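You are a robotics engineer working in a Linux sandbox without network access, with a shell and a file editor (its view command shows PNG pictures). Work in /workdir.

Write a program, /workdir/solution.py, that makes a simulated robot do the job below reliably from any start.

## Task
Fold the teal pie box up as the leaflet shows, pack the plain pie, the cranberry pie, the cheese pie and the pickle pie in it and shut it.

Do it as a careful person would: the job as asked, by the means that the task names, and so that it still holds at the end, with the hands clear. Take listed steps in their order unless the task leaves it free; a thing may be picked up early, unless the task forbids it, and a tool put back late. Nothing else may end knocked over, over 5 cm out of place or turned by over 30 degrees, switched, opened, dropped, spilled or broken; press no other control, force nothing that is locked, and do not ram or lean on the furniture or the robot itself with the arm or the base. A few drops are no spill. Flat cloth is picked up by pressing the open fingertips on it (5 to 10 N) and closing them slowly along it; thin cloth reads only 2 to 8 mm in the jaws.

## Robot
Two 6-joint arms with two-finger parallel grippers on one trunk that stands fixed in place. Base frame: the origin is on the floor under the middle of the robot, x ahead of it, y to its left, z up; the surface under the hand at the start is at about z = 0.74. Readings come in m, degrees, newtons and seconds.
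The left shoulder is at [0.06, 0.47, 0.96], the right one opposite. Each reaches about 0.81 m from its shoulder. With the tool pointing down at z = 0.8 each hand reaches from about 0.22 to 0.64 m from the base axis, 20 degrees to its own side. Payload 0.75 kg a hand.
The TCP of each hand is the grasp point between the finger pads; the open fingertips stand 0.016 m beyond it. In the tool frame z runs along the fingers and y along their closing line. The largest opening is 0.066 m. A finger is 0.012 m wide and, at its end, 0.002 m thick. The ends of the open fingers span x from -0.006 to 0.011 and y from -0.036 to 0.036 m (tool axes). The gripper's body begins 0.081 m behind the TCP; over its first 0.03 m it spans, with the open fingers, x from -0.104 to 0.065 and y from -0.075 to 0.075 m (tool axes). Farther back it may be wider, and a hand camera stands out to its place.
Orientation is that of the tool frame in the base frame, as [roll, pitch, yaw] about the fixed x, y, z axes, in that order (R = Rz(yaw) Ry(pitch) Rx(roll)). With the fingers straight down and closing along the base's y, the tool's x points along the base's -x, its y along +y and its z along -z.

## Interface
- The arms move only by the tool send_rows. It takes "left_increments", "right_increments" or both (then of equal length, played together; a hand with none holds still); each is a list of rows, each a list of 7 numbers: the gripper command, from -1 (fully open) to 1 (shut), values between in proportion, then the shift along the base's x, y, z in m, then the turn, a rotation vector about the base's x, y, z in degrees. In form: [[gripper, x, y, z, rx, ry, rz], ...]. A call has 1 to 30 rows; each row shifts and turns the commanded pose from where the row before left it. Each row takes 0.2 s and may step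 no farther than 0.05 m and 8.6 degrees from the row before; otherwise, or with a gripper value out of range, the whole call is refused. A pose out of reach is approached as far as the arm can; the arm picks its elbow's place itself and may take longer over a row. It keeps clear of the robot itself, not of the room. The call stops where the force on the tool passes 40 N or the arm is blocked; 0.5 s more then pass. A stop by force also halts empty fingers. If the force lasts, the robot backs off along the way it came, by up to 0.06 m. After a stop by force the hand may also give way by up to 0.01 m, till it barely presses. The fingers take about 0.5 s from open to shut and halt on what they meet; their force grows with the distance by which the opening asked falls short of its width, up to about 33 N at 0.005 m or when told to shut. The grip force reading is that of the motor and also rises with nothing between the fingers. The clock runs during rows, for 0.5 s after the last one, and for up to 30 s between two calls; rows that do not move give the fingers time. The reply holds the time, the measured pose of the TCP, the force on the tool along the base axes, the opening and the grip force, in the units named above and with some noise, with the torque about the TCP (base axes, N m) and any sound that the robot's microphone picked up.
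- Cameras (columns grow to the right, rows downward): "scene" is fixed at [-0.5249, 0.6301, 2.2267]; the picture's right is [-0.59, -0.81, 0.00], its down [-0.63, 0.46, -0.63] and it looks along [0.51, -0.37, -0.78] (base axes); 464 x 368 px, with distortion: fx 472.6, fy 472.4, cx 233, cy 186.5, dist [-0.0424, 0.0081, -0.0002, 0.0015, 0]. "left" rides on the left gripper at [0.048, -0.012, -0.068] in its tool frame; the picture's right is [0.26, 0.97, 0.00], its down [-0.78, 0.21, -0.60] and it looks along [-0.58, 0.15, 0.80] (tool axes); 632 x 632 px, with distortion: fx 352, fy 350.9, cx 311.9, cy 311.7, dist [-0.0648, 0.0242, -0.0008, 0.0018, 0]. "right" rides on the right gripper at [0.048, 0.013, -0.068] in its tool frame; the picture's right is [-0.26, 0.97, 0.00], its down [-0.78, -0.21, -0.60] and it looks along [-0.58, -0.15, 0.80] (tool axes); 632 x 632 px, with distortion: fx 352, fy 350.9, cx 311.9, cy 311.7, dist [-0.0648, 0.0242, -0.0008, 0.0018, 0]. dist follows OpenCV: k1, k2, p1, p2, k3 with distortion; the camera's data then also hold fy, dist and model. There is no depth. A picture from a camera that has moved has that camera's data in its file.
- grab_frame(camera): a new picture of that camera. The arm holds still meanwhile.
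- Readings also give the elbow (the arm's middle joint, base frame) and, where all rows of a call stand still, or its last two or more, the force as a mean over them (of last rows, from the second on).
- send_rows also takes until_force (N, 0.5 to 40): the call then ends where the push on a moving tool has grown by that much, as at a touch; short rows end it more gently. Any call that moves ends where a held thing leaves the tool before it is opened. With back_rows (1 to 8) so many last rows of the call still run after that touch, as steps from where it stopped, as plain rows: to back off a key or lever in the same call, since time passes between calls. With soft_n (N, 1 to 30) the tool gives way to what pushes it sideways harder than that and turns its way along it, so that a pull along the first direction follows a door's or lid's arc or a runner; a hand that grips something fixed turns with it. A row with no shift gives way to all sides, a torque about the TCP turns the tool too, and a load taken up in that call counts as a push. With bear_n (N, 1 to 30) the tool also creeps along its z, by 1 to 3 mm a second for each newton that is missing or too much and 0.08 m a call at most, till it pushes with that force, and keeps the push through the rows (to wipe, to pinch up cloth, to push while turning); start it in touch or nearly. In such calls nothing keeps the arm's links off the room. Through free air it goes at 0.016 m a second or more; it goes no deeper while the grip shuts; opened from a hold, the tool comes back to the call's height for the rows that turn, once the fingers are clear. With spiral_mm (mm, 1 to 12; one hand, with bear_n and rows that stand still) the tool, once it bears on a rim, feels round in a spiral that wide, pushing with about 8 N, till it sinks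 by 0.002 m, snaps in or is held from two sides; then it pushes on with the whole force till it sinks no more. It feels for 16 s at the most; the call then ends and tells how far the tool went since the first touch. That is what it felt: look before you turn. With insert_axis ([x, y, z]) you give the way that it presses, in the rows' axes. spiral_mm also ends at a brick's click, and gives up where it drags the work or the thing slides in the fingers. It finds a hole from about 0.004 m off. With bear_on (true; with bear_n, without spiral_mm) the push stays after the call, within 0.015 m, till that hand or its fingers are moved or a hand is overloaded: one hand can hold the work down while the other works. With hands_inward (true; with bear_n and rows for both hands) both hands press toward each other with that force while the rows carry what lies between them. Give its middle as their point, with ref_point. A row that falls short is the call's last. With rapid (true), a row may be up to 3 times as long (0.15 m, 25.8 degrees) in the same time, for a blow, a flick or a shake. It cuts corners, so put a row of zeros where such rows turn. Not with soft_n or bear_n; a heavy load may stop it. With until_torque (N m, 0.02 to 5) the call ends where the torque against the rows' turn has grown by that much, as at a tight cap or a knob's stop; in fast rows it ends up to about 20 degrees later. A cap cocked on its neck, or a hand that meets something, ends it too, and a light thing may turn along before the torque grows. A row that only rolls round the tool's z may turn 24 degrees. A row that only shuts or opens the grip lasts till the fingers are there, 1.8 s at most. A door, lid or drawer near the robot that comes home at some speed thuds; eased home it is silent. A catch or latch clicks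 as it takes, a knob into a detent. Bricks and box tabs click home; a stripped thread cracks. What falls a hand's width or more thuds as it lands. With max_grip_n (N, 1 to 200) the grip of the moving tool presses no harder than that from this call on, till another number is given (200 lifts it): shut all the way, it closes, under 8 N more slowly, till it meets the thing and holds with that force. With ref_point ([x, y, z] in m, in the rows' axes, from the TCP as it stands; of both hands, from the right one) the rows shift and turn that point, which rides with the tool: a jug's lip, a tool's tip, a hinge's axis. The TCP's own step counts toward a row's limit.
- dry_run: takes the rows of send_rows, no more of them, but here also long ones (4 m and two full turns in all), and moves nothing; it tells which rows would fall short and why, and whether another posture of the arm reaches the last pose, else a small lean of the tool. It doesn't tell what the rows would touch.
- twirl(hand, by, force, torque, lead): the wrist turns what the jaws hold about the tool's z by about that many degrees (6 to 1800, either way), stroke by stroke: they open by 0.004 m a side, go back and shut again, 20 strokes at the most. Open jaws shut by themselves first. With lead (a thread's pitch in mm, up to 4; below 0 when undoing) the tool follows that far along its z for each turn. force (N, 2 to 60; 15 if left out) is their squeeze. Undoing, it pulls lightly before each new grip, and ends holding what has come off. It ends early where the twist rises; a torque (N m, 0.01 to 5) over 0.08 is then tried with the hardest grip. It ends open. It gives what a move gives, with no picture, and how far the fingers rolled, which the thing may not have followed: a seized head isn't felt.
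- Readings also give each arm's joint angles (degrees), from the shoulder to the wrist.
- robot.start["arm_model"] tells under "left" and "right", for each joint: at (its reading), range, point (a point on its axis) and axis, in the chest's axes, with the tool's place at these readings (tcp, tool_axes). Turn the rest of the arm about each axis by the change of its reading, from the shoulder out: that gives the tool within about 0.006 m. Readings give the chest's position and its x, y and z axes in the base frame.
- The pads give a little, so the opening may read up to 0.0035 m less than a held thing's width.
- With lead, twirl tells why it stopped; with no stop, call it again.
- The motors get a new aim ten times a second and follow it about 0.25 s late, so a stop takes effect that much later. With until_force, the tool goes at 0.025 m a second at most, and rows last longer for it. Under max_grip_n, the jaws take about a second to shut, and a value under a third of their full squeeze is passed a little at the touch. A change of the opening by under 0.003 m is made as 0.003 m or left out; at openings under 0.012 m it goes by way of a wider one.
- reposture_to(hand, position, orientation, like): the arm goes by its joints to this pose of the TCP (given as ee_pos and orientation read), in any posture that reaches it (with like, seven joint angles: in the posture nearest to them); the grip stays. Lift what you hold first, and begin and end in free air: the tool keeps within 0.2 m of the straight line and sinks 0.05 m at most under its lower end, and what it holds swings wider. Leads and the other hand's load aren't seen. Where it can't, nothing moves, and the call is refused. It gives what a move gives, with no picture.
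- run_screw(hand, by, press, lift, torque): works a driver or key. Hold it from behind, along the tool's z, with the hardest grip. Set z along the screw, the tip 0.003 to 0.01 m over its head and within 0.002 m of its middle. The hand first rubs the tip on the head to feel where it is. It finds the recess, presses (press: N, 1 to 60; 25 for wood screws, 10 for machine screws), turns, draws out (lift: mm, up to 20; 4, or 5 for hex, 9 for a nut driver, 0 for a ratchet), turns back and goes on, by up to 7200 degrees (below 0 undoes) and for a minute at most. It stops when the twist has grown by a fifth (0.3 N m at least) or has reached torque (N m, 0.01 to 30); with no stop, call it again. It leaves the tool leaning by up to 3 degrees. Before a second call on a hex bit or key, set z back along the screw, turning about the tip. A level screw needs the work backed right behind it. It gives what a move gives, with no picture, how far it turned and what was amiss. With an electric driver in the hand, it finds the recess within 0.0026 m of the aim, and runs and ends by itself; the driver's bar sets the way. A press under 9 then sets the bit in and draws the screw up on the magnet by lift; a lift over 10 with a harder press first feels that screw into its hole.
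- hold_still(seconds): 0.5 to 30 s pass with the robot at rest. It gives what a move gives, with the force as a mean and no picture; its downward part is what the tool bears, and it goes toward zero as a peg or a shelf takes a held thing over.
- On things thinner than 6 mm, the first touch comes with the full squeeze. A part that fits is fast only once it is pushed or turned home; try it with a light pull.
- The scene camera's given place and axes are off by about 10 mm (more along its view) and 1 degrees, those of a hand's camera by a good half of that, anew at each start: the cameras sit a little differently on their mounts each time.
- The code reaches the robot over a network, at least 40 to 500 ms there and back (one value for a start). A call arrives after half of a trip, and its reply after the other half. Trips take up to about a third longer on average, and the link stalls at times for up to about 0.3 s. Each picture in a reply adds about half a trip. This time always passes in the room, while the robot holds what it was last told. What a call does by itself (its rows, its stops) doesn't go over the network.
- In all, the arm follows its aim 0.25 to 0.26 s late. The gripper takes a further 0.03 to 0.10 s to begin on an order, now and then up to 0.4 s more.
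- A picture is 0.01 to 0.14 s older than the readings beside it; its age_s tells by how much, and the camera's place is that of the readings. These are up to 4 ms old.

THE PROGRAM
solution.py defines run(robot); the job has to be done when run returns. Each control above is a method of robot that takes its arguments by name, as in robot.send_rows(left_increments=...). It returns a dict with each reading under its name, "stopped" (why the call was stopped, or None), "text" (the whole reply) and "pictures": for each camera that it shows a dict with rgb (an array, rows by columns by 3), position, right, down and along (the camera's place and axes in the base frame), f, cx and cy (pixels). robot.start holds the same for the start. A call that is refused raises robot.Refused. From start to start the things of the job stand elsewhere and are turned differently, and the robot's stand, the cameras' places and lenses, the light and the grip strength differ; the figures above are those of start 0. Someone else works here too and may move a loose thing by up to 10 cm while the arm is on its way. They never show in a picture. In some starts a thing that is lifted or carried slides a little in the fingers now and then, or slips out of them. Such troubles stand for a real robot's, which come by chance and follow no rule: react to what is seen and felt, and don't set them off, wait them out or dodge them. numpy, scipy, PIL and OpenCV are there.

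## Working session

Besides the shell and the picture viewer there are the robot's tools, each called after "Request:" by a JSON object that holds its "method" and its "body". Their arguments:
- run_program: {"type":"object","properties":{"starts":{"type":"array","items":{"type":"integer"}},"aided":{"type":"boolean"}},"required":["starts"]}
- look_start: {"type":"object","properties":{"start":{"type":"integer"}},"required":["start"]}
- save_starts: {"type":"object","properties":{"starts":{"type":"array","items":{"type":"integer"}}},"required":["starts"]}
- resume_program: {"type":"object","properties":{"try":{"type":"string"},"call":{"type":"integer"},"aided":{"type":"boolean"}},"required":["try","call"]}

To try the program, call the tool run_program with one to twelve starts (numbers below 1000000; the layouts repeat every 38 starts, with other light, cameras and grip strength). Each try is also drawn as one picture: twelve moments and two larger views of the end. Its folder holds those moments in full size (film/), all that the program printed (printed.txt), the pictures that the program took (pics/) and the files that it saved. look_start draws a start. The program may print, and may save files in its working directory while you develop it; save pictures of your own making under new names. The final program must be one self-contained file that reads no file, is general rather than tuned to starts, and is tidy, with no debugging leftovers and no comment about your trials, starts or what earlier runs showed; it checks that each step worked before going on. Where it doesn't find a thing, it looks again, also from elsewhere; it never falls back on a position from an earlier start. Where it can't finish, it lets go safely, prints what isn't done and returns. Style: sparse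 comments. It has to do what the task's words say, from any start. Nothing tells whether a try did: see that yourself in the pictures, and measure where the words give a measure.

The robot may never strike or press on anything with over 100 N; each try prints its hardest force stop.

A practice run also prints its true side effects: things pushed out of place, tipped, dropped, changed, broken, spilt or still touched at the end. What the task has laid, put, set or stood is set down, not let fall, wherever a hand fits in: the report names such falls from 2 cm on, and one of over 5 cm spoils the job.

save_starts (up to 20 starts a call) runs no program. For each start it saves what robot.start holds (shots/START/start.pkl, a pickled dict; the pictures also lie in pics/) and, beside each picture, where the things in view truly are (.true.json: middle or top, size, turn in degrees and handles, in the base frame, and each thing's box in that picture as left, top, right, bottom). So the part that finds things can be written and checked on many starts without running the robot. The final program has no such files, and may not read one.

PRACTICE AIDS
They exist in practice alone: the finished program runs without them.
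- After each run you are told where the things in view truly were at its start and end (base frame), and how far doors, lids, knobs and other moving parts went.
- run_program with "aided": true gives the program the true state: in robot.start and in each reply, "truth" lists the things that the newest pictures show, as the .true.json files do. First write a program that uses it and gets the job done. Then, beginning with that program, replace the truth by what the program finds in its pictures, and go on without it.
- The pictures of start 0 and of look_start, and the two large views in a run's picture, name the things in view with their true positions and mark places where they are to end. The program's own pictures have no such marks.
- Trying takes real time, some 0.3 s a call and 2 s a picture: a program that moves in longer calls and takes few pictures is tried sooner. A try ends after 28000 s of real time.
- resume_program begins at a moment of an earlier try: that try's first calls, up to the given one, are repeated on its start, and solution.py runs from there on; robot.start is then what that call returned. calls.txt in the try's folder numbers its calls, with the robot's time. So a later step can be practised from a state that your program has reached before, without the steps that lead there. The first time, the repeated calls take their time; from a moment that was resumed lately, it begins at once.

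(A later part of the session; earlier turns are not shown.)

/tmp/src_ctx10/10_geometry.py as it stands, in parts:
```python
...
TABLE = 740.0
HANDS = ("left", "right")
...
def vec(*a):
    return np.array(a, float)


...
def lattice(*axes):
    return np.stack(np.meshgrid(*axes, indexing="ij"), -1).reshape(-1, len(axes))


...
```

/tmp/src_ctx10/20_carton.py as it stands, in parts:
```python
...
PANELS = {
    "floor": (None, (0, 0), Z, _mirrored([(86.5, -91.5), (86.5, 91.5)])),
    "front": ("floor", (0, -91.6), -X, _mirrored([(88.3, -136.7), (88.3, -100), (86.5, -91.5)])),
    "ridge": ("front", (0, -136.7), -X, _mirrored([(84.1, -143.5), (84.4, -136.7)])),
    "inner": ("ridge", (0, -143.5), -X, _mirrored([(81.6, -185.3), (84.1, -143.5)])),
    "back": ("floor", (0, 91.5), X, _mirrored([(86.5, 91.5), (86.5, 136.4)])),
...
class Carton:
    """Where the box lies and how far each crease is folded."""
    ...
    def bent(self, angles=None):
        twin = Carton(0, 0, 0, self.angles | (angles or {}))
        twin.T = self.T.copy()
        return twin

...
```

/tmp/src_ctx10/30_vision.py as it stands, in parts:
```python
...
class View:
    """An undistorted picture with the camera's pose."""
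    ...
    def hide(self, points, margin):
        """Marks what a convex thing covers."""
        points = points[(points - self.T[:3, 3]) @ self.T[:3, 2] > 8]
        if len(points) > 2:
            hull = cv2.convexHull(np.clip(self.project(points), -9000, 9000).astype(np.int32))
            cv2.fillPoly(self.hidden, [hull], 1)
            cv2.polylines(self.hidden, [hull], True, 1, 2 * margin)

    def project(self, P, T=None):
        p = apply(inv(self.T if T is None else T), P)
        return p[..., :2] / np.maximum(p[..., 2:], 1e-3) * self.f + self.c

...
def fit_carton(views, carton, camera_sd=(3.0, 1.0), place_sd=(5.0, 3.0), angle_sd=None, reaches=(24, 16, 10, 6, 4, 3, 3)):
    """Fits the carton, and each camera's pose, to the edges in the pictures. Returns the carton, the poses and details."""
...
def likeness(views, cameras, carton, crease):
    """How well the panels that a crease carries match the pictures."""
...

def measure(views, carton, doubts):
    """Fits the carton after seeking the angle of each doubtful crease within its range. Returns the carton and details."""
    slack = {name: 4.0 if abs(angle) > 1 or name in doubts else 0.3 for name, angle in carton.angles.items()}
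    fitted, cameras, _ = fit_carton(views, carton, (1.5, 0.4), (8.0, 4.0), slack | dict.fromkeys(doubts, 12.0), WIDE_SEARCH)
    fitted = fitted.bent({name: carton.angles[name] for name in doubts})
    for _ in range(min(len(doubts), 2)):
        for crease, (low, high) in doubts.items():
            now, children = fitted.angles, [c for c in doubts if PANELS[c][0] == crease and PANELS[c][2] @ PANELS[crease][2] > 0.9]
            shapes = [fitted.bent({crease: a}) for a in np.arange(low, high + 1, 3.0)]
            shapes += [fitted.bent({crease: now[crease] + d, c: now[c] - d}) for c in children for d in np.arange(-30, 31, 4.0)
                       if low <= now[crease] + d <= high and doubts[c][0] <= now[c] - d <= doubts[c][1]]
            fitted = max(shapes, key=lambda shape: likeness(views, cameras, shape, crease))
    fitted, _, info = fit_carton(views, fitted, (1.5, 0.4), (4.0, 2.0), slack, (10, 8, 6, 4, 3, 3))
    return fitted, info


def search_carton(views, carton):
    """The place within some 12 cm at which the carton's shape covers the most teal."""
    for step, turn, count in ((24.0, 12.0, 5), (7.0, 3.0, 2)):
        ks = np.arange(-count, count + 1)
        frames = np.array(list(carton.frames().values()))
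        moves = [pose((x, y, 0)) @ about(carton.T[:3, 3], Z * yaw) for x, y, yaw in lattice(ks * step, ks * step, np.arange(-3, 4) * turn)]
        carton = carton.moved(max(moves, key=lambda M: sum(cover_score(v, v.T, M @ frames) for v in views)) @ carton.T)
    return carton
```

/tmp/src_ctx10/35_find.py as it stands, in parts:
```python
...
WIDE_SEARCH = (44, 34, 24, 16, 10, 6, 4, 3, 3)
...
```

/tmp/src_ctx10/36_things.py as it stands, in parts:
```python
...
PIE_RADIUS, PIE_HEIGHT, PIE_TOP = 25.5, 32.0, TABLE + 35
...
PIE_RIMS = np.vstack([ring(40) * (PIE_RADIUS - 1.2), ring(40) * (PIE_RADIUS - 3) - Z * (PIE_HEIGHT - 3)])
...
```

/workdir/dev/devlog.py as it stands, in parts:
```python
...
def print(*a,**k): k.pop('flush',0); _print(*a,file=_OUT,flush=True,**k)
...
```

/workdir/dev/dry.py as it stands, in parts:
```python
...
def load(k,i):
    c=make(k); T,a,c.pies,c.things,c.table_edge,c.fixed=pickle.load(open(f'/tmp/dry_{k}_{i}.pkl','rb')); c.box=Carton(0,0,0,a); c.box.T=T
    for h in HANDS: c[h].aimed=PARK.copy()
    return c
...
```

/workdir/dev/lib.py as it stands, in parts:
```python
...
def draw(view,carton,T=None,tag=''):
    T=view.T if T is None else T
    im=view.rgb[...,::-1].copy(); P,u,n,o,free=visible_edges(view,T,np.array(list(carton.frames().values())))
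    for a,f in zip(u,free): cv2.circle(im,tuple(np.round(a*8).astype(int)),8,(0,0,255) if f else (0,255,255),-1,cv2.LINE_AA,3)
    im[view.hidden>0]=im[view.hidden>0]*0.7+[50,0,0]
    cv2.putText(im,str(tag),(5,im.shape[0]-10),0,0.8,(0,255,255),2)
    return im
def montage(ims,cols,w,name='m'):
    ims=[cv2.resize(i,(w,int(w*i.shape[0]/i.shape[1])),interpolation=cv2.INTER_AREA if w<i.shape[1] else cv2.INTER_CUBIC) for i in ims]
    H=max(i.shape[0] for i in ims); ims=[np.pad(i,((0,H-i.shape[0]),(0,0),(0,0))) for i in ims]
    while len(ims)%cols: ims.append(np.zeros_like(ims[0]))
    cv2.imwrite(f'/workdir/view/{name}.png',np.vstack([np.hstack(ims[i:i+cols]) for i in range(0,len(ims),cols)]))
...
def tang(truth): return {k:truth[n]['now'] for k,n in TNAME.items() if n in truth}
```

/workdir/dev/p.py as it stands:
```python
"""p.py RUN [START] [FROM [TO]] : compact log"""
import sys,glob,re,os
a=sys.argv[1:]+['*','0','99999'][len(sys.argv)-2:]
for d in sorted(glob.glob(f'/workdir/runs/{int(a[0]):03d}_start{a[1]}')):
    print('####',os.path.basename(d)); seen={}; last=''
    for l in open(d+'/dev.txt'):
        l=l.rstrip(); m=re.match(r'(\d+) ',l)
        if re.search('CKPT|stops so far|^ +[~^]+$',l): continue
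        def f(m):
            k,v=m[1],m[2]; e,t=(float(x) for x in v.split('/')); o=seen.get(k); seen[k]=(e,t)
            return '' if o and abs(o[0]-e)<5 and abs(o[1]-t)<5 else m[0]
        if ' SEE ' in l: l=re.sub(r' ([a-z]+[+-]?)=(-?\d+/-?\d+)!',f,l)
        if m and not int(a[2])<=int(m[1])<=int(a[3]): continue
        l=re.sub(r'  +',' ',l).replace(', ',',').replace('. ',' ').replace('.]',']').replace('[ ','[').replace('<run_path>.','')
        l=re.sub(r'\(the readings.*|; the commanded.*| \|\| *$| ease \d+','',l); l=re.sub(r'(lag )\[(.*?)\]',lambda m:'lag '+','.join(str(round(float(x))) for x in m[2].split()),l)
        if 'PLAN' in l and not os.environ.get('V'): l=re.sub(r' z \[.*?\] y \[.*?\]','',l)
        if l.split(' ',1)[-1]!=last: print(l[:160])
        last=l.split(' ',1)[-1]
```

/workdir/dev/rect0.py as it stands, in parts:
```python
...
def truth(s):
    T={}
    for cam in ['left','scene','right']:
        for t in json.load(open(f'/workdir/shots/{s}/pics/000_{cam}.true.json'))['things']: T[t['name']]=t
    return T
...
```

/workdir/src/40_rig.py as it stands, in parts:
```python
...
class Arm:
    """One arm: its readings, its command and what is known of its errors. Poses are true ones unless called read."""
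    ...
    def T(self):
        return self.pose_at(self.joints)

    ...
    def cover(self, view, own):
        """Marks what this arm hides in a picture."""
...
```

```bash
cd /workdir && cat runs/072_start31/dev.txt | cut -c1-520
```

```text
254 PLAN 1.65 r+1 at [-123, 1, 24] z [33, -15, -93] y [-93, 10, -34] ease 17 hold [13, 1]
279 16 F[-15, 5, 0] H[9, 0, 28] hl[-1, -2, -2] | 1.3 -131.8,-0.8,1.9 | 2.1 -132.0,-0.8,2.7 | 2.8 -131.8,-0.9,3.2 | 2.7 -131.7,-0.8,3.2 | 3.1 -131.5,-0.7,3.4 | 3.6 -131.4,-0.7,3.7 | 4.2 -131.6,-0.6,4.0 | F[-11, 9, -7] H[9, 2, 28] hl[-1, -2, -2] | h 7.4 -131.1,-0.9,6.6 | h 10.3 -130.6,-0.8,9.0 | h 13.2 -129.6,-0.7,11.3 | h 17.0 -128.7,-0.8,13.9
   rest 2.1 side-=2 side+=92 fear+=-34 bear+=-34 box=421,81,23
303 16 F[-21, -1, -1] H[11, -2, 27] hl[-2, -2, -2] | 4.2 -131.6,-0.8,2.6 | 5.1 -131.5,-0.6,3.3 | 6.0 -131.4,-0.6,4.0 | 8.9 -130.8,-0.5,5.9 | 12.9 -130.0,-0.2,8.7 | 13.6 -129.9,0.0,9.3 | 15.7 -129.4,-0.2,11.0 | F[-15, 4, -4] H[8, 4, 27] hl[-3, -2, -2] | h 18.8 -128.6,0.1,13.0 | h 22.6 -127.3,0.3,15.3 | h 63.0 -101.7,-16.3,26.0 | h 68.0 -99.3,-18.3,27.4
   rest 36.5 side-=36 box=422,81,23
312 16 F[0, 5, -5] H[7, 5, 27] hl[-3, -2, -2] | 63.8 -95.2,-30.6,11.6
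   rest 68.3 side-=68
```

```bash
cd /workdir; cat dev/exp/lock2.py; cat runs/065_start0/dev.txt | cut -c1-200; python3 dev/p.py 62 0 165 280
```

```text
QUICK=1
def run(robot):
    c=begin(robot,Dev); h='right'; arm=c[h]
    def st(tag,r=None):
        if r is None: c.look('scene')
        t=c.robot.truth
        print(c.robot.n,tag,' '.join(f"{k}={t[TNAME[k]]['now']:.1f}" for k in ('front','ridge','inner')),f'o{arm.opening:.1f}','tip',apply(inv(c.box.T),arm.tip()),'F',inv(c.box.T)[:3,:3]@arm.force,c.heard[-30:])
        return 'click' in c.heard
    c.heard=''
    st('now',1); R=arm.goal[:3,:3]; u=apply(inv(c.box.T)@arm.goal,fingertip(0))[0]
    T=pose(c.box.at(u,-88,11)-R@fingertip(0),R)
    for k in range(4):
        c.stroke(h,[Stop(T,arm.opening+4,NO_FORCE,None)]*3+[Stop(T,0,NO_FORCE,None)]*7); st('shut',1)
        if arm.opening<9.5: break
    for f in (14,10,7,5,3,1.5):
        c.stroke(h,[Stop(T,0,NO_FORCE,None)]*10,max_grip_n=f); done=st(f'force {f}',1)
        if done: break
    if not done:
        c.stroke(h,[Stop(T,0,NO_FORCE,None)]*8,max_grip_n=14); st('shut',1)
        for a in (3,6,9,12):
            R2=c.box.T[:3,:3]@rot(-X*a)@c.box.T[:3,:3].T@R
            c.stroke(h,[Stop(pose(c.box.at(u,-88,11)-R2@fingertip(0),R2),0,NO_FORCE,None)]*4); done=st(f'shear {a}',1)
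    c.stroke(h,[Stop(T,24,NO_FORCE,None)]*4,max_grip_n=200); st('open',1)
    c.stroke(h,[Stop(shifted(T,Z*55),24,NO_FORCE,None)]); st('up')
246 now front=88.5 ridge=87.2 inner=75.7 o19.0 tip [  1.1 -83.   16.4] F [ 5.1  8.1 -1.3] 
247 shut front=90.1 ridge=71.3 inner=100.1 o13.3 tip [  0.5 -85.6  16.4] F [1.6 1.8 3.7] 
248 shut front=90.0 ridge=70.7 inner=109.4 o8.3 tip [  1.7 -88.   15.6] F [1.9 2.5 0. ] 
249 force 14 front=89.9 ridge=70.8 inner=109.3 o8.6 tip [  1.6 -88.   15.6] F [ 1.6  2.2 -0.5] 
250 force 10 front=89.9 ridge=70.8 inner=109.3 o8.6 tip [  1.6 -87.9  15.6] F [1.2 3.2 0.5] 
251 force 7 front=89.9 ridge=70.9 inner=109.2 o8.8 tip [  1.5 -87.9  15.6] F [1.8 1.4 0.5] 
252 force 5 front=89.9 ridge=70.9 inner=109.2 o8.8 tip [  1.5 -87.9  15.6] F [ 1.2  2.1 -0.4] 
253 force 3 front=89.9 ridge=71.1 inner=109.0 o9.1 tip [  1.5 -87.8  15.6] F [1.4 2.1 0.5] 
254 force 1.5 front=89.9 ridge=71.2 inner=108.9 o9.1 tip [  1.5 -87.8  15.6] F [ 0.8  2.  -0.1] 
255 shut front=89.9 ridge=71.3 inner=108.9 o8.6 tip [  1.4 -87.7  15.6] F [1.5 3.4 0.1] 
256 shear 3 front=90.5 ridge=74.8 inner=105.5 o8.8 tip [  1.9 -87.7  15.6] F [-6.6 -9.4  9.9] 
257 shear 6 front=90.5 ridge=78.6 inner=101.8 o9.1 tip [  1.7 -87.8  15.2] F [-4.7 -8.4  8.8] 
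258 ! heard: click, click
258 shear 9 front=90.6 ridge=79.4 inner=101.0 o10.1 tip [  2.  -88.3  15. ] F [ -7.8 -11.    9.9] heard: click, click
259 shear 12 front=90.6 ridge=79.4 inner=101.0 o11.7 tip [  2.1 -88.9  14.7] F [ -9.  -11.7   9.6] heard: click, click
260 open front=89.5 ridge=79.2 inner=99.7 o23.9 tip [ -0.3 -89.7   7.7] F [ 6.2  7.4 -2.6] heard: click, click
262 up front=89.5 ridge=79.2 inner=99.7 o23.9 tip [ -0.8 -88.2  63. ] F [-0.4  1.1 -4.3] heard: click, click
#### 062_start0
169 peak fear-=139 lag 2,-2,-2
173 SEE r [385,44] 1 fear-=83/82 || side-=87
173 == the front wall is not locked
173 PLAN 1.21 r-1 at [-1,-174,21] hold [3,27]
190 drive False lag 22,-25,0 ridge=34 inner=-1 box=386,40,0
197 SEE r [386,43] 1 front=4/-0 ridge=19/34! inner=8/-1! || box=386,40,1
197 PLAN 0.82 r-1 at [4,-168,41] hold [2,36]
215 peak side-=86 side+=84 fear-=87 fear+=87 front=73 ridge=63 inner=7 box=386,39,1 lag 0,-3,-2
223 SEE r [385,43] 1 front=40/40 ridge=28/35! || fear-=82 fear+=79
223 PLAN 0.83 r+1 at [3,-175,67] hold [2,56]
240 ! stopped in row 2 (right hand): the held thing left the tool
251 SEE r [386,44] 2 front=90/90 ridge=81/70! inner=98/108! || side-=90 side+=90 fear-=90 box=386,40,1
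251 == the bear+ ear is not in
251 PLAN 1.11 l-1 at [108,115,35] hold [0,-26]
265 peak bear+=137 inner=107 box=388,42,1 lag -2,1,0
270 SEE l [387,43] 2 bear+=81/82 || fear+=90 inner=106
270 == the bear- ear is not in
270 PLAN 1.08 l+1 at [-105,115,34] hold [0,-26]
275 peak bear-=135 box=387,41,1 lag 1,2,-2
279 SEE l [387,43] 2 bear-=79/80 || inner=105
279 == the back wall is not up
279 PLAN 0.96 l+1 at [-26,336,22] hold [0,0]
```

```bash
cd /workdir && ls dev dev/exp && cat dev/lib.py dev/off.py && python3 dev/p.py 62 20 245 420 | grep -v PLAN
```

```text
dev:
an1.py
an10.py
an11.py
an2.py
an3.py
an4.py
an5.py
an6.py
an7.py
an8.py
an9.py
ang.py
blank_avg.png
build.py
calib_outline.py
calls.py
cmd.py
devlog.py
dry.py
exp
f.py
feas.py
fing.py
fing2.py
fric.py
geom.py
gr.py
jn.py
layouts.pkl
leaf.py
leaflet.py
lib.py
maxoff.py
mont.py
nips.py
off.py
overview.py
p.py
p.sh
pnp_6.pkl
rect0.py
showfeas.py
t_find.py
truepose.npy

dev/exp:
calib.py
close54.py
e1.py
e2.py
e3.py
e4.py
e5.py
fric.py
full.py
guard.py
lock.py
lock2.py
look.py
mu.py
util.py
import glob as _g, pickle, json, sys, os
for _f in sorted(_g.glob('/workdir/src/*.py')): exec(compile(open(_f).read(),_f,'exec'))
np.set_printoptions(precision=2,suppress=True,linewidth=170)
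def lastrun(k=-1): return sorted(_g.glob('/workdir/runs/*'),key=lambda s:int(os.path.basename(s).split('_')[0]))[k]
def rundir(n): return _g.glob(f'/workdir/runs/{int(n):03d}_*')[0]
def loadlog(d):
    out=[]
    with open(d+'/log.pkl','rb') as f:
        while True:
            try: out.append(pickle.load(f))
            except EOFError: break
    for e in out:
        for c in e['reply'].get('pictures',{}).values():
            if c['rgb'].ndim==1: c['rgb']=cv2.imdecode(c['rgb'],1)
    return out
def truth_of(s):
    T={}
    for cam in ['left','scene','right']:
        for t in json.load(open(f'/workdir/shots/{s}/pics/000_{cam}.true.json'))['things']: T[t['name']]=t
    return T
def rd(r,h): return pose(np.array(r[h+'_ee_pos'])*1000,Rotation.from_euler('xyz',r[h+'_orientation'],degrees=True).as_matrix())
def draw(view,carton,T=None,tag=''):
    T=view.T if T is None else T
    im=view.rgb[...,::-1].copy(); P,u,n,o,free=visible_edges(view,T,np.array(list(carton.frames().values())))
    for a,f in zip(u,free): cv2.circle(im,tuple(np.round(a*8).astype(int)),8,(0,0,255) if f else (0,255,255),-1,cv2.LINE_AA,3)
    im[view.hidden>0]=im[view.hidden>0]*0.7+[50,0,0]
    cv2.putText(im,str(tag),(5,im.shape[0]-10),0,0.8,(0,255,255),2)
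    return im
def montage(ims,cols,w,name='m'):
    ims=[cv2.resize(i,(w,int(w*i.shape[0]/i.shape[1])),interpolation=cv2.INTER_AREA if w<i.shape[1] else cv2.INTER_CUBIC) for i in ims]
    H=max(i.shape[0] for i in ims); ims=[np.pad(i,((0,H-i.shape[0]),(0,0),(0,0))) for i in ims]
    while len(ims)%cols: ims.append(np.zeros_like(ims[0]))
    cv2.imwrite(f'/workdir/view/{name}.png',np.vstack([np.hstack(ims[i:i+cols]) for i in range(0,len(ims),cols)]))
TP=np.load('/workdir/dev/truepose.npy')*[1000,1000,180/np.pi]
TNAME={'side-':'left side','side+':'right side','fear-':'left front ear','fear+':'right front ear','bear-':'left back ear','bear+':'right back ear','front':'front wall','ridge':'wall top','inner':'inner wall','back':'back wall','lid':'lid','wing-':'left lid wing','wing+':'right lid wing','flap':'lid flap'}
def views_of(run,which=None):
    """(n, camera, view with the model's pose, truth dict so far, note)"""
    last,truth=None,{}
    for e in loadlog(rundir(run) if not isinstance(run,str) else run):
        r=e['reply']
        for t in r.get('truth',[]) or []: truth[t['name'].replace('teal pie box ','')]=dict(t,n=e['n'])
        if 'left_ee_pos' in r: last=r
        if e['name']=='grab_frame' and (which is None or e['n'] in which):
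            h=e['kw']['camera']; v=View(r['pictures'][h])
            if h in HANDS: A=Arm(h,last); A.errors=e['note'][h]['errors']; v.T=A.T@e['note'][h]['mount']; v.arm=A
            for g in HANDS:
                A=Arm(g,last); A.errors=e['note'][g]['errors']; A.cover(v,g==h)
            yield e['n'],h,v,dict(truth),e['note']
def tang(truth): return {k:truth[n]['now'] for k,n in TNAME.items() if n in truth}
"""offline planning test: loads a checkpoint without a robot"""
exec(open('/workdir/dev/lib.py').read())
import base64,time
_p=print
def offline(ck):
    global RESUME,print
    r,name=ck.split(':'); d=_g.glob(f'/workdir/runs/{r if "_" in r else "%03d_*"%int(r)}')[0]
    if name.isdigit():
        L=open(d+'/log.pkl','rb')
        while (e:=pickle.load(L))['n']!=int(name): pass
        b=e['note']['state']
    else: b=open(d+f'/ck_{name}.pkl','rb').read()
    RESUME=base64.b64encode(b).decode(); os.chdir('/tmp')
    exec(open('/workdir/dev/devlog.py').read(),globals()); exec(open('/workdir/dev/exp/util.py').read(),globals()); print=_p
    class R: start=dict(pickle.load(open(f'/workdir/shots/27/start.pkl','rb')),clock=0); Refused=Exception
    c=begin(R(),Dev); c.last_views={h:View(R.start['pictures'][h]) for h in HANDS}; return c
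#### 062_start20
246 peak side-=91 fear-=141 lag 2,-2,0
250 SEE r [387,43] 0 fear-=85/84 || side-=84
250 == the front wall is not locked
267 drive False lag 19,-24,1 ridge=35 inner=2
276 SEE r [384,44] 1 front=20/-0! ridge=1/35! inner=1/2 || box=379,42,0
295 peak box=379,42,1 lag 4,-8,-3
310 SEE r [386,44] 1 ridge=8/35! inner=5/2
325 peak lag 7,-7,-1
335 SEE r [385,45] 1 front=4/0 ridge=13/35! inner=20/2! || box=379,43,1
353 peak front=11 box=378,44,1 lag 6,-6,-2
365 SEE r [384,46] 1 front=13/11 ridge=19/35!
381 peak side+=81 fear-=86 front=70 ridge=67 inner=10 lag 2,-2,-2
395 SEE r [384,46] 1 front=32/30 || fear-=84 box=377,44,1
407 peak side+=80 fear-=89 fear+=91 front=86 ridge=50 inner=6 lag 1,-3,-1
415 SEE r [384,45] 1 front=51/48 ridge=1/35! inner=38/4! || fear-=84 fear+=78 box=377,45,1
```

```bash
cd /workdir && mkdir -p cases && cat > dev/cases.py <<'EOF'
"""cases.py RUN : stores the inspections of a run as vision cases"""
exec(open('/workdir/dev/lib.py').read())
for d in sorted(_g.glob(f'/workdir/runs/{int(sys.argv[1]):03d}_*')):
    f=open(d+'/log.pkl','rb'); last=None; truth={}; cur=None; out=[]
    while True:
        try: e=pickle.load(f)
        except EOFError: break
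        r=e['reply']
        for t in r.get('truth',[]) or []: truth[t['name'].replace('teal pie box ','')]=dict(t,n=e['n'])
        if 'left_ee_pos' in r: last={k:v for k,v in r.items() if k not in('pictures','truth')}
        tag=e['tag']
        if not(tag and tag[0]=='inspect'): cur=None; continue
        if e['name']=='grab_frame':
            st=pickle.loads(e['note']['state'])
            if cur is None or not np.allclose(cur['box'][0],st['box'][0]) or cur['doubts']!=tag[1]:
                cur=dict(name=f"{os.path.basename(d).replace('_start','_')}:{e['n']}",box=st['box'],doubts=tag[1],fixed=st['fixed'],pies=st['pies'],views=[]); out.append(cur)
            h=e['kw']['camera']; cur['views'].append((h,r['pictures'][h],last,{g:(e['note'][g]['errors'],e['note'][g]['mount']) for g in HANDS})); cur['truth']=tang(truth); cur['tbox']=truth.get('teal pie box')
    pickle.dump(out,open(f'/workdir/cases/{os.path.basename(d)}.pkl','wb')); print(d,len(out))
EOF
cat > dev/vis.py <<'EOF'
"""vis.py PATTERN [FILTER] : measure() on stored cases"""
exec(open('/workdir/dev/lib.py').read())
import time
def load_case(c):
    views=[]
    for h,pic,last,cal in c['views']:
        v=View(dict(pic,rgb=cv2.imdecode(pic['rgb'],1)))
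        for g in HANDS:
            A=Arm(g,last); A.errors,A.mount=cal[g]
            if g==h: v.T=A.T@A.mount
        for g in HANDS:
            A=Arm(g,last); A.errors,A.mount=cal[g]; A.cover(v,g==h)
        box=Carton(0,0,0,c['box'][1]); box.T=c['box'][0]
        for top in c['pies'].values():
            if top[2]>PIE_TOP-3 or np.linalg.norm((top-box.T[:3,3])[:2])<90: v.hide(top+PIE_RIMS,4)
        views.append(v)
    return views,box,{k:s for k,s in c['doubts'].items() if k not in c['fixed']}
def cases(pat='*'):
    for f in sorted(_g.glob(f'/workdir/cases/{pat}.pkl')): yield from pickle.load(open(f,'rb'))
def case(name): return next(c for c in cases('0'+name.lstrip('0').split('_')[0]+'*') if c['name'].lstrip('0')==name.lstrip('0'))
if __name__=='__main__' and len(sys.argv)>1:
    n=bad=0; t0=time.time()
    for c in cases(sys.argv[1]):
        if len(sys.argv)>2 and sys.argv[2] not in c['doubts']: continue
        views,box,doubts=load_case(c); fit,info=measure(views,box,doubts); a,t=dict(fit.angles),dict(c['truth']); n+=1
        if 'ridge' in doubts:
            for x in (a,t): x['inner']+=x['ridge']
        wrong=[k for k in doubts if k!='ridge' and abs(a[k]-t.get(k,a[k]))>5]
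        if wrong or info['share']<0.55:
            bad+=1; print(c['name'],len(views),f"share {info['share']:.2f}",' '.join(f"{k}={box.angles[k]:.0f}>{a[k]:.0f}/{t.get(k,np.nan):.0f}" for k in doubts),flush=True)
    print(n,bad,f'{(time.time()-t0)/n:.1f}s')
EOF
python3 dev/cases.py 62 && python3 dev/vis.py '062*'
```

```text
/workdir/runs/062_start0 24
/workdir/runs/062_start20 32
/workdir/runs/062_start24 14
/workdir/runs/062_start31 17
/workdir/runs/062_start8 26
062_0:193 3 share 0.91 front=0>4/-0 ridge=0>19/34 inner=0>27/34
062_0:381 1 share 0.81 back=45>44/45 lid=18>20/18 wing-=69>63/70
062_0:564 2 share 0.63 back=90>33/47 lid=70>53/37 flap=58>41/58
062_0:595 2 share 0.61 back=90>95/54 lid=90>85/59 flap=90>44/-6
062_20:132 1 share 0.98 side+=85>87/88 fear+=0>-14/-28 bear+=0>-13/-14
062_20:272 3 share 0.71 front=0>20/-0 ridge=0>1/35 inner=0>2/36
062_20:302 3 share 0.68 front=45>16/0 ridge=2>8/35 inner=2>13/37
062_20:331 3 share 0.79 front=45>4/0 ridge=8>13/35 inner=5>32/37
062_20:721 3 share 0.38 back=90>32/66 lid=70>56/20 flap=58>30/58
062_20:728 3 share 0.35 back=90>32/66 lid=70>43/20 flap=58>30/58
062_20:735 3 share 0.44 back=90>41/66 lid=70>46/20 flap=58>26/58
062_24:147 3 share 0.62 side-=-0>18/19 fear-=0>-15/0 bear-=0>-0/0
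062_31:77 1 share 0.11 
062_8:248 3 share 0.78 front=0>12/-0 ridge=0>6/33 inner=0>12/32
062_8:359 2 share 0.91 back=0>-0/-0 lid=9>11/43 flap=0>-1/1
113 15 1.1s
```

```bash
cd /workdir && cat > /tmp/v1.py <<'EOF'
import sys; sys.argv=sys.argv[:1]
exec(open('/workdir/dev/vis.py').read())
ims=[]
for name in ('62_20:272','62_8:248'):
    c=case(name); views,box,doubts=load_case(c); fit,info=measure(views,box,doubts)
    tr=fit.bent({k:c['truth'][k] for k in doubts}); tr,cams,inf=fit_carton(views,tr,(1.5,.4),(4,2),{k:4 for k in doubts},(10,8,6,4,3,3))
    print(name,info['hits'],info['share'],'truth fit',inf['hits'],inf['share'],{k:round(tr.angles[k]) for k in doubts})
    print([round(likeness(views,cams,tr.bent({k:x.angles[k] for k in doubts}),'front')) for x in (fit,tr)])
    ims+=[draw(v,tr,T) for v,T in zip(views,cams)]
montage(ims,3,420)
EOF
python3 /tmp/v1.py
```

```text
62_20:272 576 0.7108886107634543 truth fit 706 0.8674242424242424 {'front': 0, 'ridge': 34, 'inner': 2}
[839, 967]
62_8:248 605 0.7843915343915344 truth fit 685 0.8969616908850726 {'front': 1, 'ridge': 31, 'inner': -1}
[911, 989]
```

View /workdir/view/m.png

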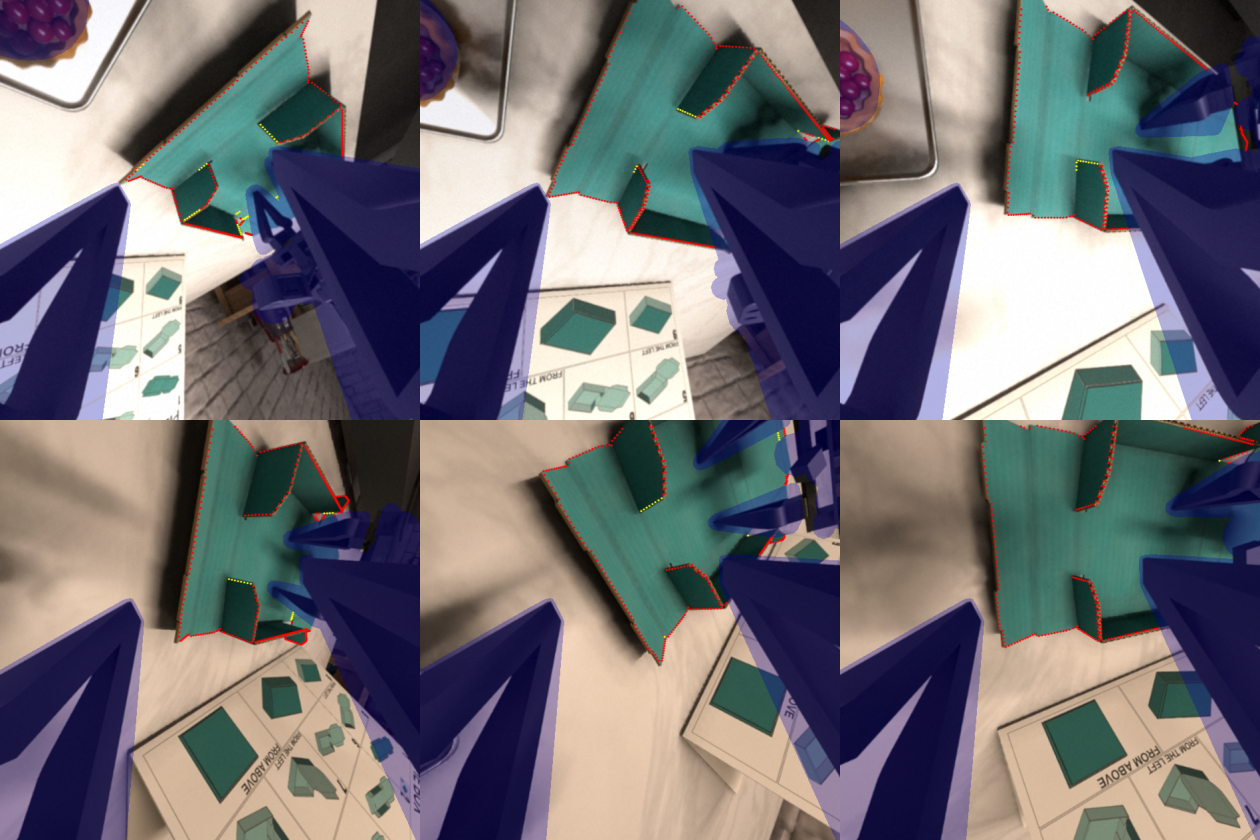

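```bash
cd /workdir && python3 - <<'EOF'
p='src/30_vision.py'; s=open(p).read()
a=s.index('def measure('); b=s.index('def search_carton')
s=s[:a]+'''def guesses(now, crease, doubts, thorough):
    """Angles to try for a crease; where it carries a parallel one that is in doubt too, pairs of angles."""
    (low, high), found = doubts[crease], []
    for child in doubts:
        if PANELS[child][0] == crease and PANELS[child][2] @ PANELS[crease][2] > 0.9:
            pairs = lattice(np.arange(low, high + 1, 9.0), np.arange(0, 200, 4.0)) if thorough and crease != "ridge" else \\
                vec(now[crease], now[crease] + now[child]) + np.arange(-30, 31, 4.0)[:, None] * [1, 0]
            found += [{crease: a, child: both - a} for a, both in pairs
                      if low <= a <= high and doubts[child][0] <= both - a <= doubts[child][1]]
    return found + [{crease: a} for a in [now[crease], *np.arange(low, high + 1, 3.0)]]


def measure(views, carton, doubts):
    """Fits the carton after seeking the angle of each doubtful crease within its range. Returns the carton and details."""
    slack = {name: 4.0 if abs(angle) > 1 or name in doubts else 0.3 for name, angle in carton.angles.items()}
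    fitted, cameras, _ = fit_carton(views, carton, (1.5, 0.4), (8.0, 4.0), slack | dict.fromkeys(doubts, 12.0), WIDE_SEARCH)
    fitted = fitted.bent({name: carton.angles[name] for name in doubts})
    for thorough in (True, False):
        for crease in doubts:
            fitted = max(map(fitted.bent, guesses(fitted.angles, crease, doubts, thorough)),
                         key=lambda shape: likeness(views, cameras, shape, crease))
        fitted, cameras, info = fit_carton(views, fitted, (1.5, 0.4), (4.0, 2.0), slack, (10, 8, 6, 4, 3, 3))
    return fitted, info


'''+s[b:]
open(p,'w').write(s)
EOF
python3 dev/vis.py '062*'
```

```text
062_0:381 1 share 0.81 back=45>44/45 lid=18>19/18 wing-=69>65/70
062_0:595 2 share 0.59 back=90>54/54 lid=90>59/59 flap=90>30/-6
062_20:132 1 share 0.97 side+=85>87/88 fear+=0>-14/-28 bear+=0>-13/-14
062_20:721 3 share 0.43 back=90>48/66 lid=70>37/20 flap=58>31/58
062_20:728 3 share 0.35 back=90>30/66 lid=70>46/20 flap=58>30/58
062_20:735 3 share 0.41 back=90>35/66 lid=70>52/20 flap=58>28/58
062_24:147 3 share 0.62 side-=-0>18/19 fear-=0>-15/0 bear-=0>-0/0
062_31:77 1 share 0.11 
062_8:359 2 share 0.92 back=0>0/-0 lid=9>10/43 flap=0>2/1
113 9 1.9s
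```

```bash
cd /workdir && cat > /tmp/v1.py <<'EOF'
import sys; names=sys.argv[1:]; sys.argv=sys.argv[:1]
exec(open('/workdir/dev/vis.py').read())
ims=[]
for name in names:
    c=case(name); views,box,doubts=load_case(c); fit,info=measure(views,box,doubts)
    print(name,np.round(box.T[:2,3]),round(box.yaw),'true',np.round(np.array(c['tbox']['centre'][:2])*1000),c['tbox']['yaw'],{k:round(v) for k,v in c['truth'].items() if abs(v-box.angles[k])>6})
    tr=fit.bent(c['truth']); tr,cams,inf=fit_carton(views,tr,(1.5,.4),(8,4),{k:2 for k in doubts},WIDE_SEARCH)
    print('  ',info['hits'],round(info['share'],2),'truth fit',inf['hits'],round(inf['share'],2))
    ims+=[draw(v,tr,T) for v,T in zip(views,cams)]
montage(ims,3,400)
EOF
cp /tmp/v1.py dev/vcase.py; python3 dev/vcase.py 62_20:721 62_0:595 62_20:132; python3 dev/p.py 62 20 640 760 | cut -c1-170
```

```text
62_20:721 [339. -11.] 1 true [327.  22.] 2.0 {'side-': 74, 'side+': 71, 'fear-': 83, 'fear+': 78, 'bear-': 96, 'bear+': 97, 'front': 41, 'ridge': 53, 'inner': 52, 'back': 66, 'lid': 20}
   358 0.43 truth fit 777 0.81
62_0:595 [340.   4.] 3 true [339. -10.] 5.0 {'front': 32, 'ridge': 48, 'inner': 55, 'back': 54, 'lid': 59, 'flap': -6}
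   467 0.59 truth fit 822 0.81
62_20:132 [347.  67.] -10 true [340.  69.] -9.0 {'fear+': -28, 'bear+': -14}
   289 0.97 truth fit 255 0.86
#### 062_start20
655 CARRY cheese [333,-335,775] [328,-334,760]
655 PLAN 2.90 r+0 at [-5,-334,30]
673 CARRY pickle [317,-249,775] [365,-265,760]
673 PLAN 3.16 r+0 at [-22,-247,29]
675 astray the pickle pie is not where it was
684 CARRY pickle [370,-265,775] [365,-265,760]
684 PLAN 3.17 r+0 at [32,-264,29]
696 moved r [-2.1 10.9] -0.0
705 == the lid is not shut
705 PLAN 0.66 l+1 at [3,233,73]
707 moved l [-5.6 -9 ] -1.4
707 PLAN 0.38 r+0 at [3,-108,45]
711 moved r [7.8 -15 ] 1.7
716 RECOVER Astray: the carton is not where it was
742 FAILED shutting the lid Trouble(Astray('the carton was not made out'))
746 END lid=20 wing-=98 wing+=93 flap=58 box=327,22,2 real 2275
```

View /workdir/view/m.png

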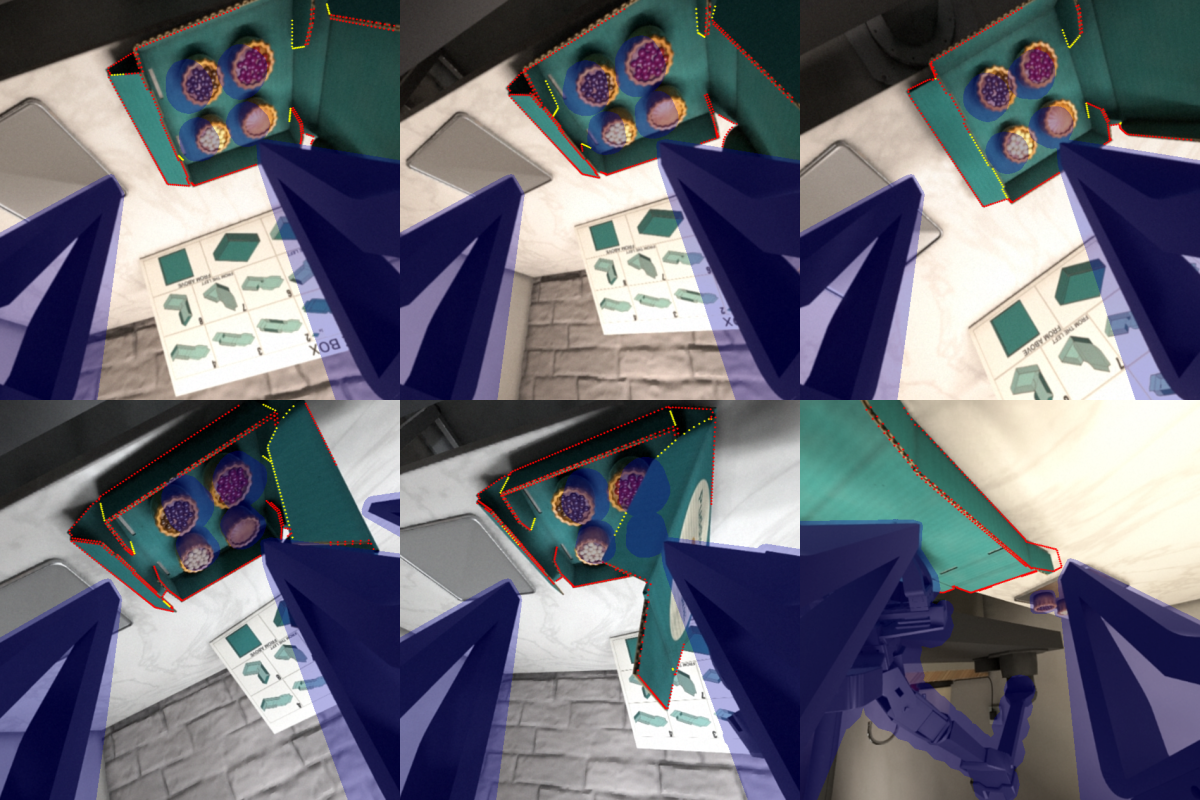

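```bash
cd /workdir && python3 dev/p.py 62 0 425 560 | cut -c1-150; cat dev/calls.py | head -20
```

```text
#### 062_start0
425 SLIDE to [340,0] 0
427 PLAN 0.54 l+0 at [89,30,38]
435 SEE l [338,3] 0 || side+=86 fear+=84 bear+=81 lid=17 box=339,3,-1
435 CARRY plain [435,-237,775] [435,-241,760]
435 PLAN 3.23 r+0 at [94,-236,28]
449 CARRY cranberry [347,-236,775] [347,-239,760]
449 PLAN 2.80 r+0 at [12,-241,30]
455 astray the cranberry pie is not in the fingers
462 CARRY cranberry [347,-236,775] [348,-240,760]
462 PLAN 2.80 r+0 at [12,-242,30]
468 astray the cranberry pie is not in the fingers
474 CARRY cranberry [346,-235,775] [347,-238,760]
474 PLAN 2.80 r+0 at [12,-241,30]
491 CARRY cheese [434,-325,775] [433,-329,760]
491 PLAN 2.82 r+0 at [96,-328,30]
496 astray the cheese pie is not in the fingers
502 CARRY cheese [431,-323,775] [432,-327,760]
502 PLAN 2.82 r+0 at [93,-326,30]
510 astray the cheese pie is not in the fingers
516 CARRY cheese [428,-321,775] [429,-325,760]
516 PLAN 2.82 r+0 at [91,-324,30]
533 CARRY pickle [345,-323,775] [345,-327,760]
533 PLAN 2.83 r+0 at [10,-327,30]
542 moved r [1.2 6.7] -0.1 side-=82 fear-=82 fear+=82 front=44 ridge=53 inner=59
551 == the lid is not shut
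551 PLAN 0.50 l+1 at [3,225,73]
553 moved l [-4.9 -7.3] -0.6
553 PLAN 0.38 r+0 at [3,-112,45]
555 moved r [4.6 0.9] 0.8
560 RECOVER Astray: the carton is not where it was
"""calls.py RUN START FROM TO : tips in the believed box frame, goal-tip lag and force"""
exec(open('/workdir/dev/lib.py').read())
np.set_printoptions(precision=0,suppress=True)
d=f'/workdir/runs/{int(sys.argv[1]):03d}_start{sys.argv[2]}'; a,b=int(sys.argv[3]),int(sys.argv[4]); hands=sys.argv[5:] or HANDS
f=open(d+'/log.pkl','rb'); I=lambda v:' '.join(f'{x:.0f}' for x in v)
while True:
    try: e=pickle.load(f)
    except EOFError: break
    if e['n']>b: break
    if e['n']<a or 'left_ee_pos' not in e['reply']: continue
    st=pickle.loads(e['note']['state']); B=inv(st['box'][0]); out=[]
    for h in hands:
        A=Arm(h,e['reply']); j=A.joints,A.opening,A.force; A.__dict__.update(st['arms'][h]); A.joints,A.opening,A.force=j
        if np.abs(A.aimed-PARK).max()>1: out.append(f"{h[0]} tip {I(apply(B,A.tip(A.finger)))} o{A.opening:.0f} xz{A.T[2,0]*100:.0f},{A.T[2,1]*100:.0f} lag {I(B[:3,:3]@A.lag)} push {I(B[:3,:3]@A.push)} F {I(B[:3,:3]@A.force)}")
    print(e["n"]," | ".join(out),(e["reply"]["stopped"] or "")[:60])
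```

```bash
cd /workdir && cat > dev/grips.py <<'EOF'
"""grips.py RUN START FROM TO hand"""
exec(open('/workdir/dev/lib.py').read())
d=f'/workdir/runs/{int(sys.argv[1]):03d}_start{sys.argv[2]}'; a,b=int(sys.argv[3]),int(sys.argv[4]); h=sys.argv[5]
f=open(d+'/log.pkl','rb')
while True:
    try: e=pickle.load(f)
    except EOFError: break
    r=e['reply']
    if a<=e['n']<=b and e['name']=='send_rows' and h+'_increments' in e['kw']:
        rows=e['kw'][h+'_increments']
        print(e['n'],len(rows),f"g{rows[-1][0]:.2f} {e['kw'].get('max_grip_n','')} z{r[h+'_ee_pos'][2]*1000:.0f} o{r[h+'_grip_width']*1000:.1f} ff{r[h+'_finger_force']:.1f}",(r['stopped'] or '')[:50],end=' | ')
print()
EOF
python3 dev/grips.py 62 0 437 455 right;  python3 dev/grips.py 62 0 464 512 right
```

```text
438 5 g-1.00  z798 o66.0 ff0.1  | 439 8 g-1.00  z772 o66.0 ff0.1  | 440 8 g1.00 4.0 z771 o44.5 ff3.7  | 441 3 g1.00  z782 o44.5 ff3.7  | 442 28 g1.00  z824 o45.5 ff3.5  | 444 9 g1.00  z786 o45.5 ff3.1  | 445 6 g1.00  z770 o45.5 ff3.7  | 446 3 g-0.82  z769 o60.3 ff0.0  | 447 14 g-0.82  z843 o60.3 ff0.1  | 448 2 g-1.00 200.0 z844 o66.0 ff0.0  | 450 28 g-1.00  z823 o66.0 ff0.0  | 451 4 g-1.00  z822 o66.0 ff0.1  | 453 5 g-1.00  z798 o66.0 ff0.0  | 454 8 g-1.00  z768 o66.0 ff0.1  | 455 8 g1.00 4.0 z768 o43.2 ff5.0  | 
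464 3 g-1.00  z822 o66.0 ff0.1  | 466 5 g-1.00  z798 o66.0 ff0.1  | 467 8 g-1.00  z770 o66.0 ff0.2  | 468 8 g1.00 4.0 z770 o43.7 ff5.2  | 469 13 g-0.87  z820 o61.6 ff0.1  | 470 3 g-0.87  z820 o61.6 ff0.0  | 471 18 g-1.00  z1045 o65.5 ff0.1  | 473 5 g-1.00  z970 o65.5 ff0.1  | 475 18 g-1.00  z820 o65.5 ff0.0  | 477 5 g-1.00  z798 o65.5 ff0.0  | 478 8 g-1.00  z770 o65.5 ff0.0  | 479 8 g1.00 4.0 z769 o46.0 ff2.9  | 480 3 g1.00  z781 o46.0 ff2.2  | 481 28 g1.00  z828 o46.0 ff2.4  | 483 10 g1.00  z779 o46.0 ff2.6  | 484 3 g1.00  z779 o46.0 ff2.7  | 485 3 g1.00  z777 o46.0 ff3.3  | 486 3 g1.00  z780 o46.0 ff2.2  | 487 6 g1.00  z766 o46.0 ff3.1  | 488 3 g-0.82  z764 o59.8 ff0.1  | 489 14 g-0.82  z837 o59.8 ff0.0  | 490 2 g-1.00 200.0 z838 o65.8 ff0.0  | 492 23 g-1.00  z823 o65.8 ff0.0  | 494 5 g-1.00  z798 o65.8 ff0.0  | 495 8 g-1.00  z771 o65.8 ff0.1  | 496 8 g1.00 4.0 z769 o43.4 ff4.0  | 497 13 g-0.86  z821 o61.4 ff0.1  | 498 3 g-0.86  z821 o61.4 ff0.2  | 499 13 g-1.00  z1054 o66.0 ff0.0  | 501 6 g-1.00  z979 o66.0 ff0.0  | 503 16 g-1.00  z822 o66.0 ff0.1  | 505 5 g-1.00  z799 o66.0 ff0.1  | 506 3 g-1.00  z796 o66.0 ff0.1  | 507 3 g-1.00  z797 o66.0 ff0.1  | 508 3 g-1.00  z798 o66.0 ff0.1  | 509 8 g-1.00  z770 o66.0 ff0.0  | 510 8 g1.00 4.0 z768 o42.9 ff5.3  | 511 13 g-0.85  z819 o61.1 ff0.1  | 512 3 g-0.85  z819 o61.1 ff0.1  | 
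```

```bash
cd /workdir && cat > /tmp/te.py <<'EOF'
exec(open('/workdir/dev/lib.py').read())
ims=[]
G=np.stack(np.meshgrid(np.arange(750,0,-5.),np.arange(600,-500,-5.),[TABLE],indexing='ij'),-1)[:,:,0]
for s in range(38):
    st=pickle.load(open(f'/workdir/shots/{s}/start.pkl','rb')); v=View(st['pictures']['scene']); u=v.project(G).astype(np.float32)
    im=cv2.remap(v.rgb[...,::-1].copy(),u[...,0],u[...,1],cv2.INTER_LINEAR)
    for x in (200,300): im[int((750-x)/5),::4]=(0,0,255)
    cv2.putText(im,str(s),(2,14),0,0.5,(0,255,255),2); ims.append(im)
montage(ims,7,220)
EOF
python3 /tmp/te.py
```

```text
(no output)
```

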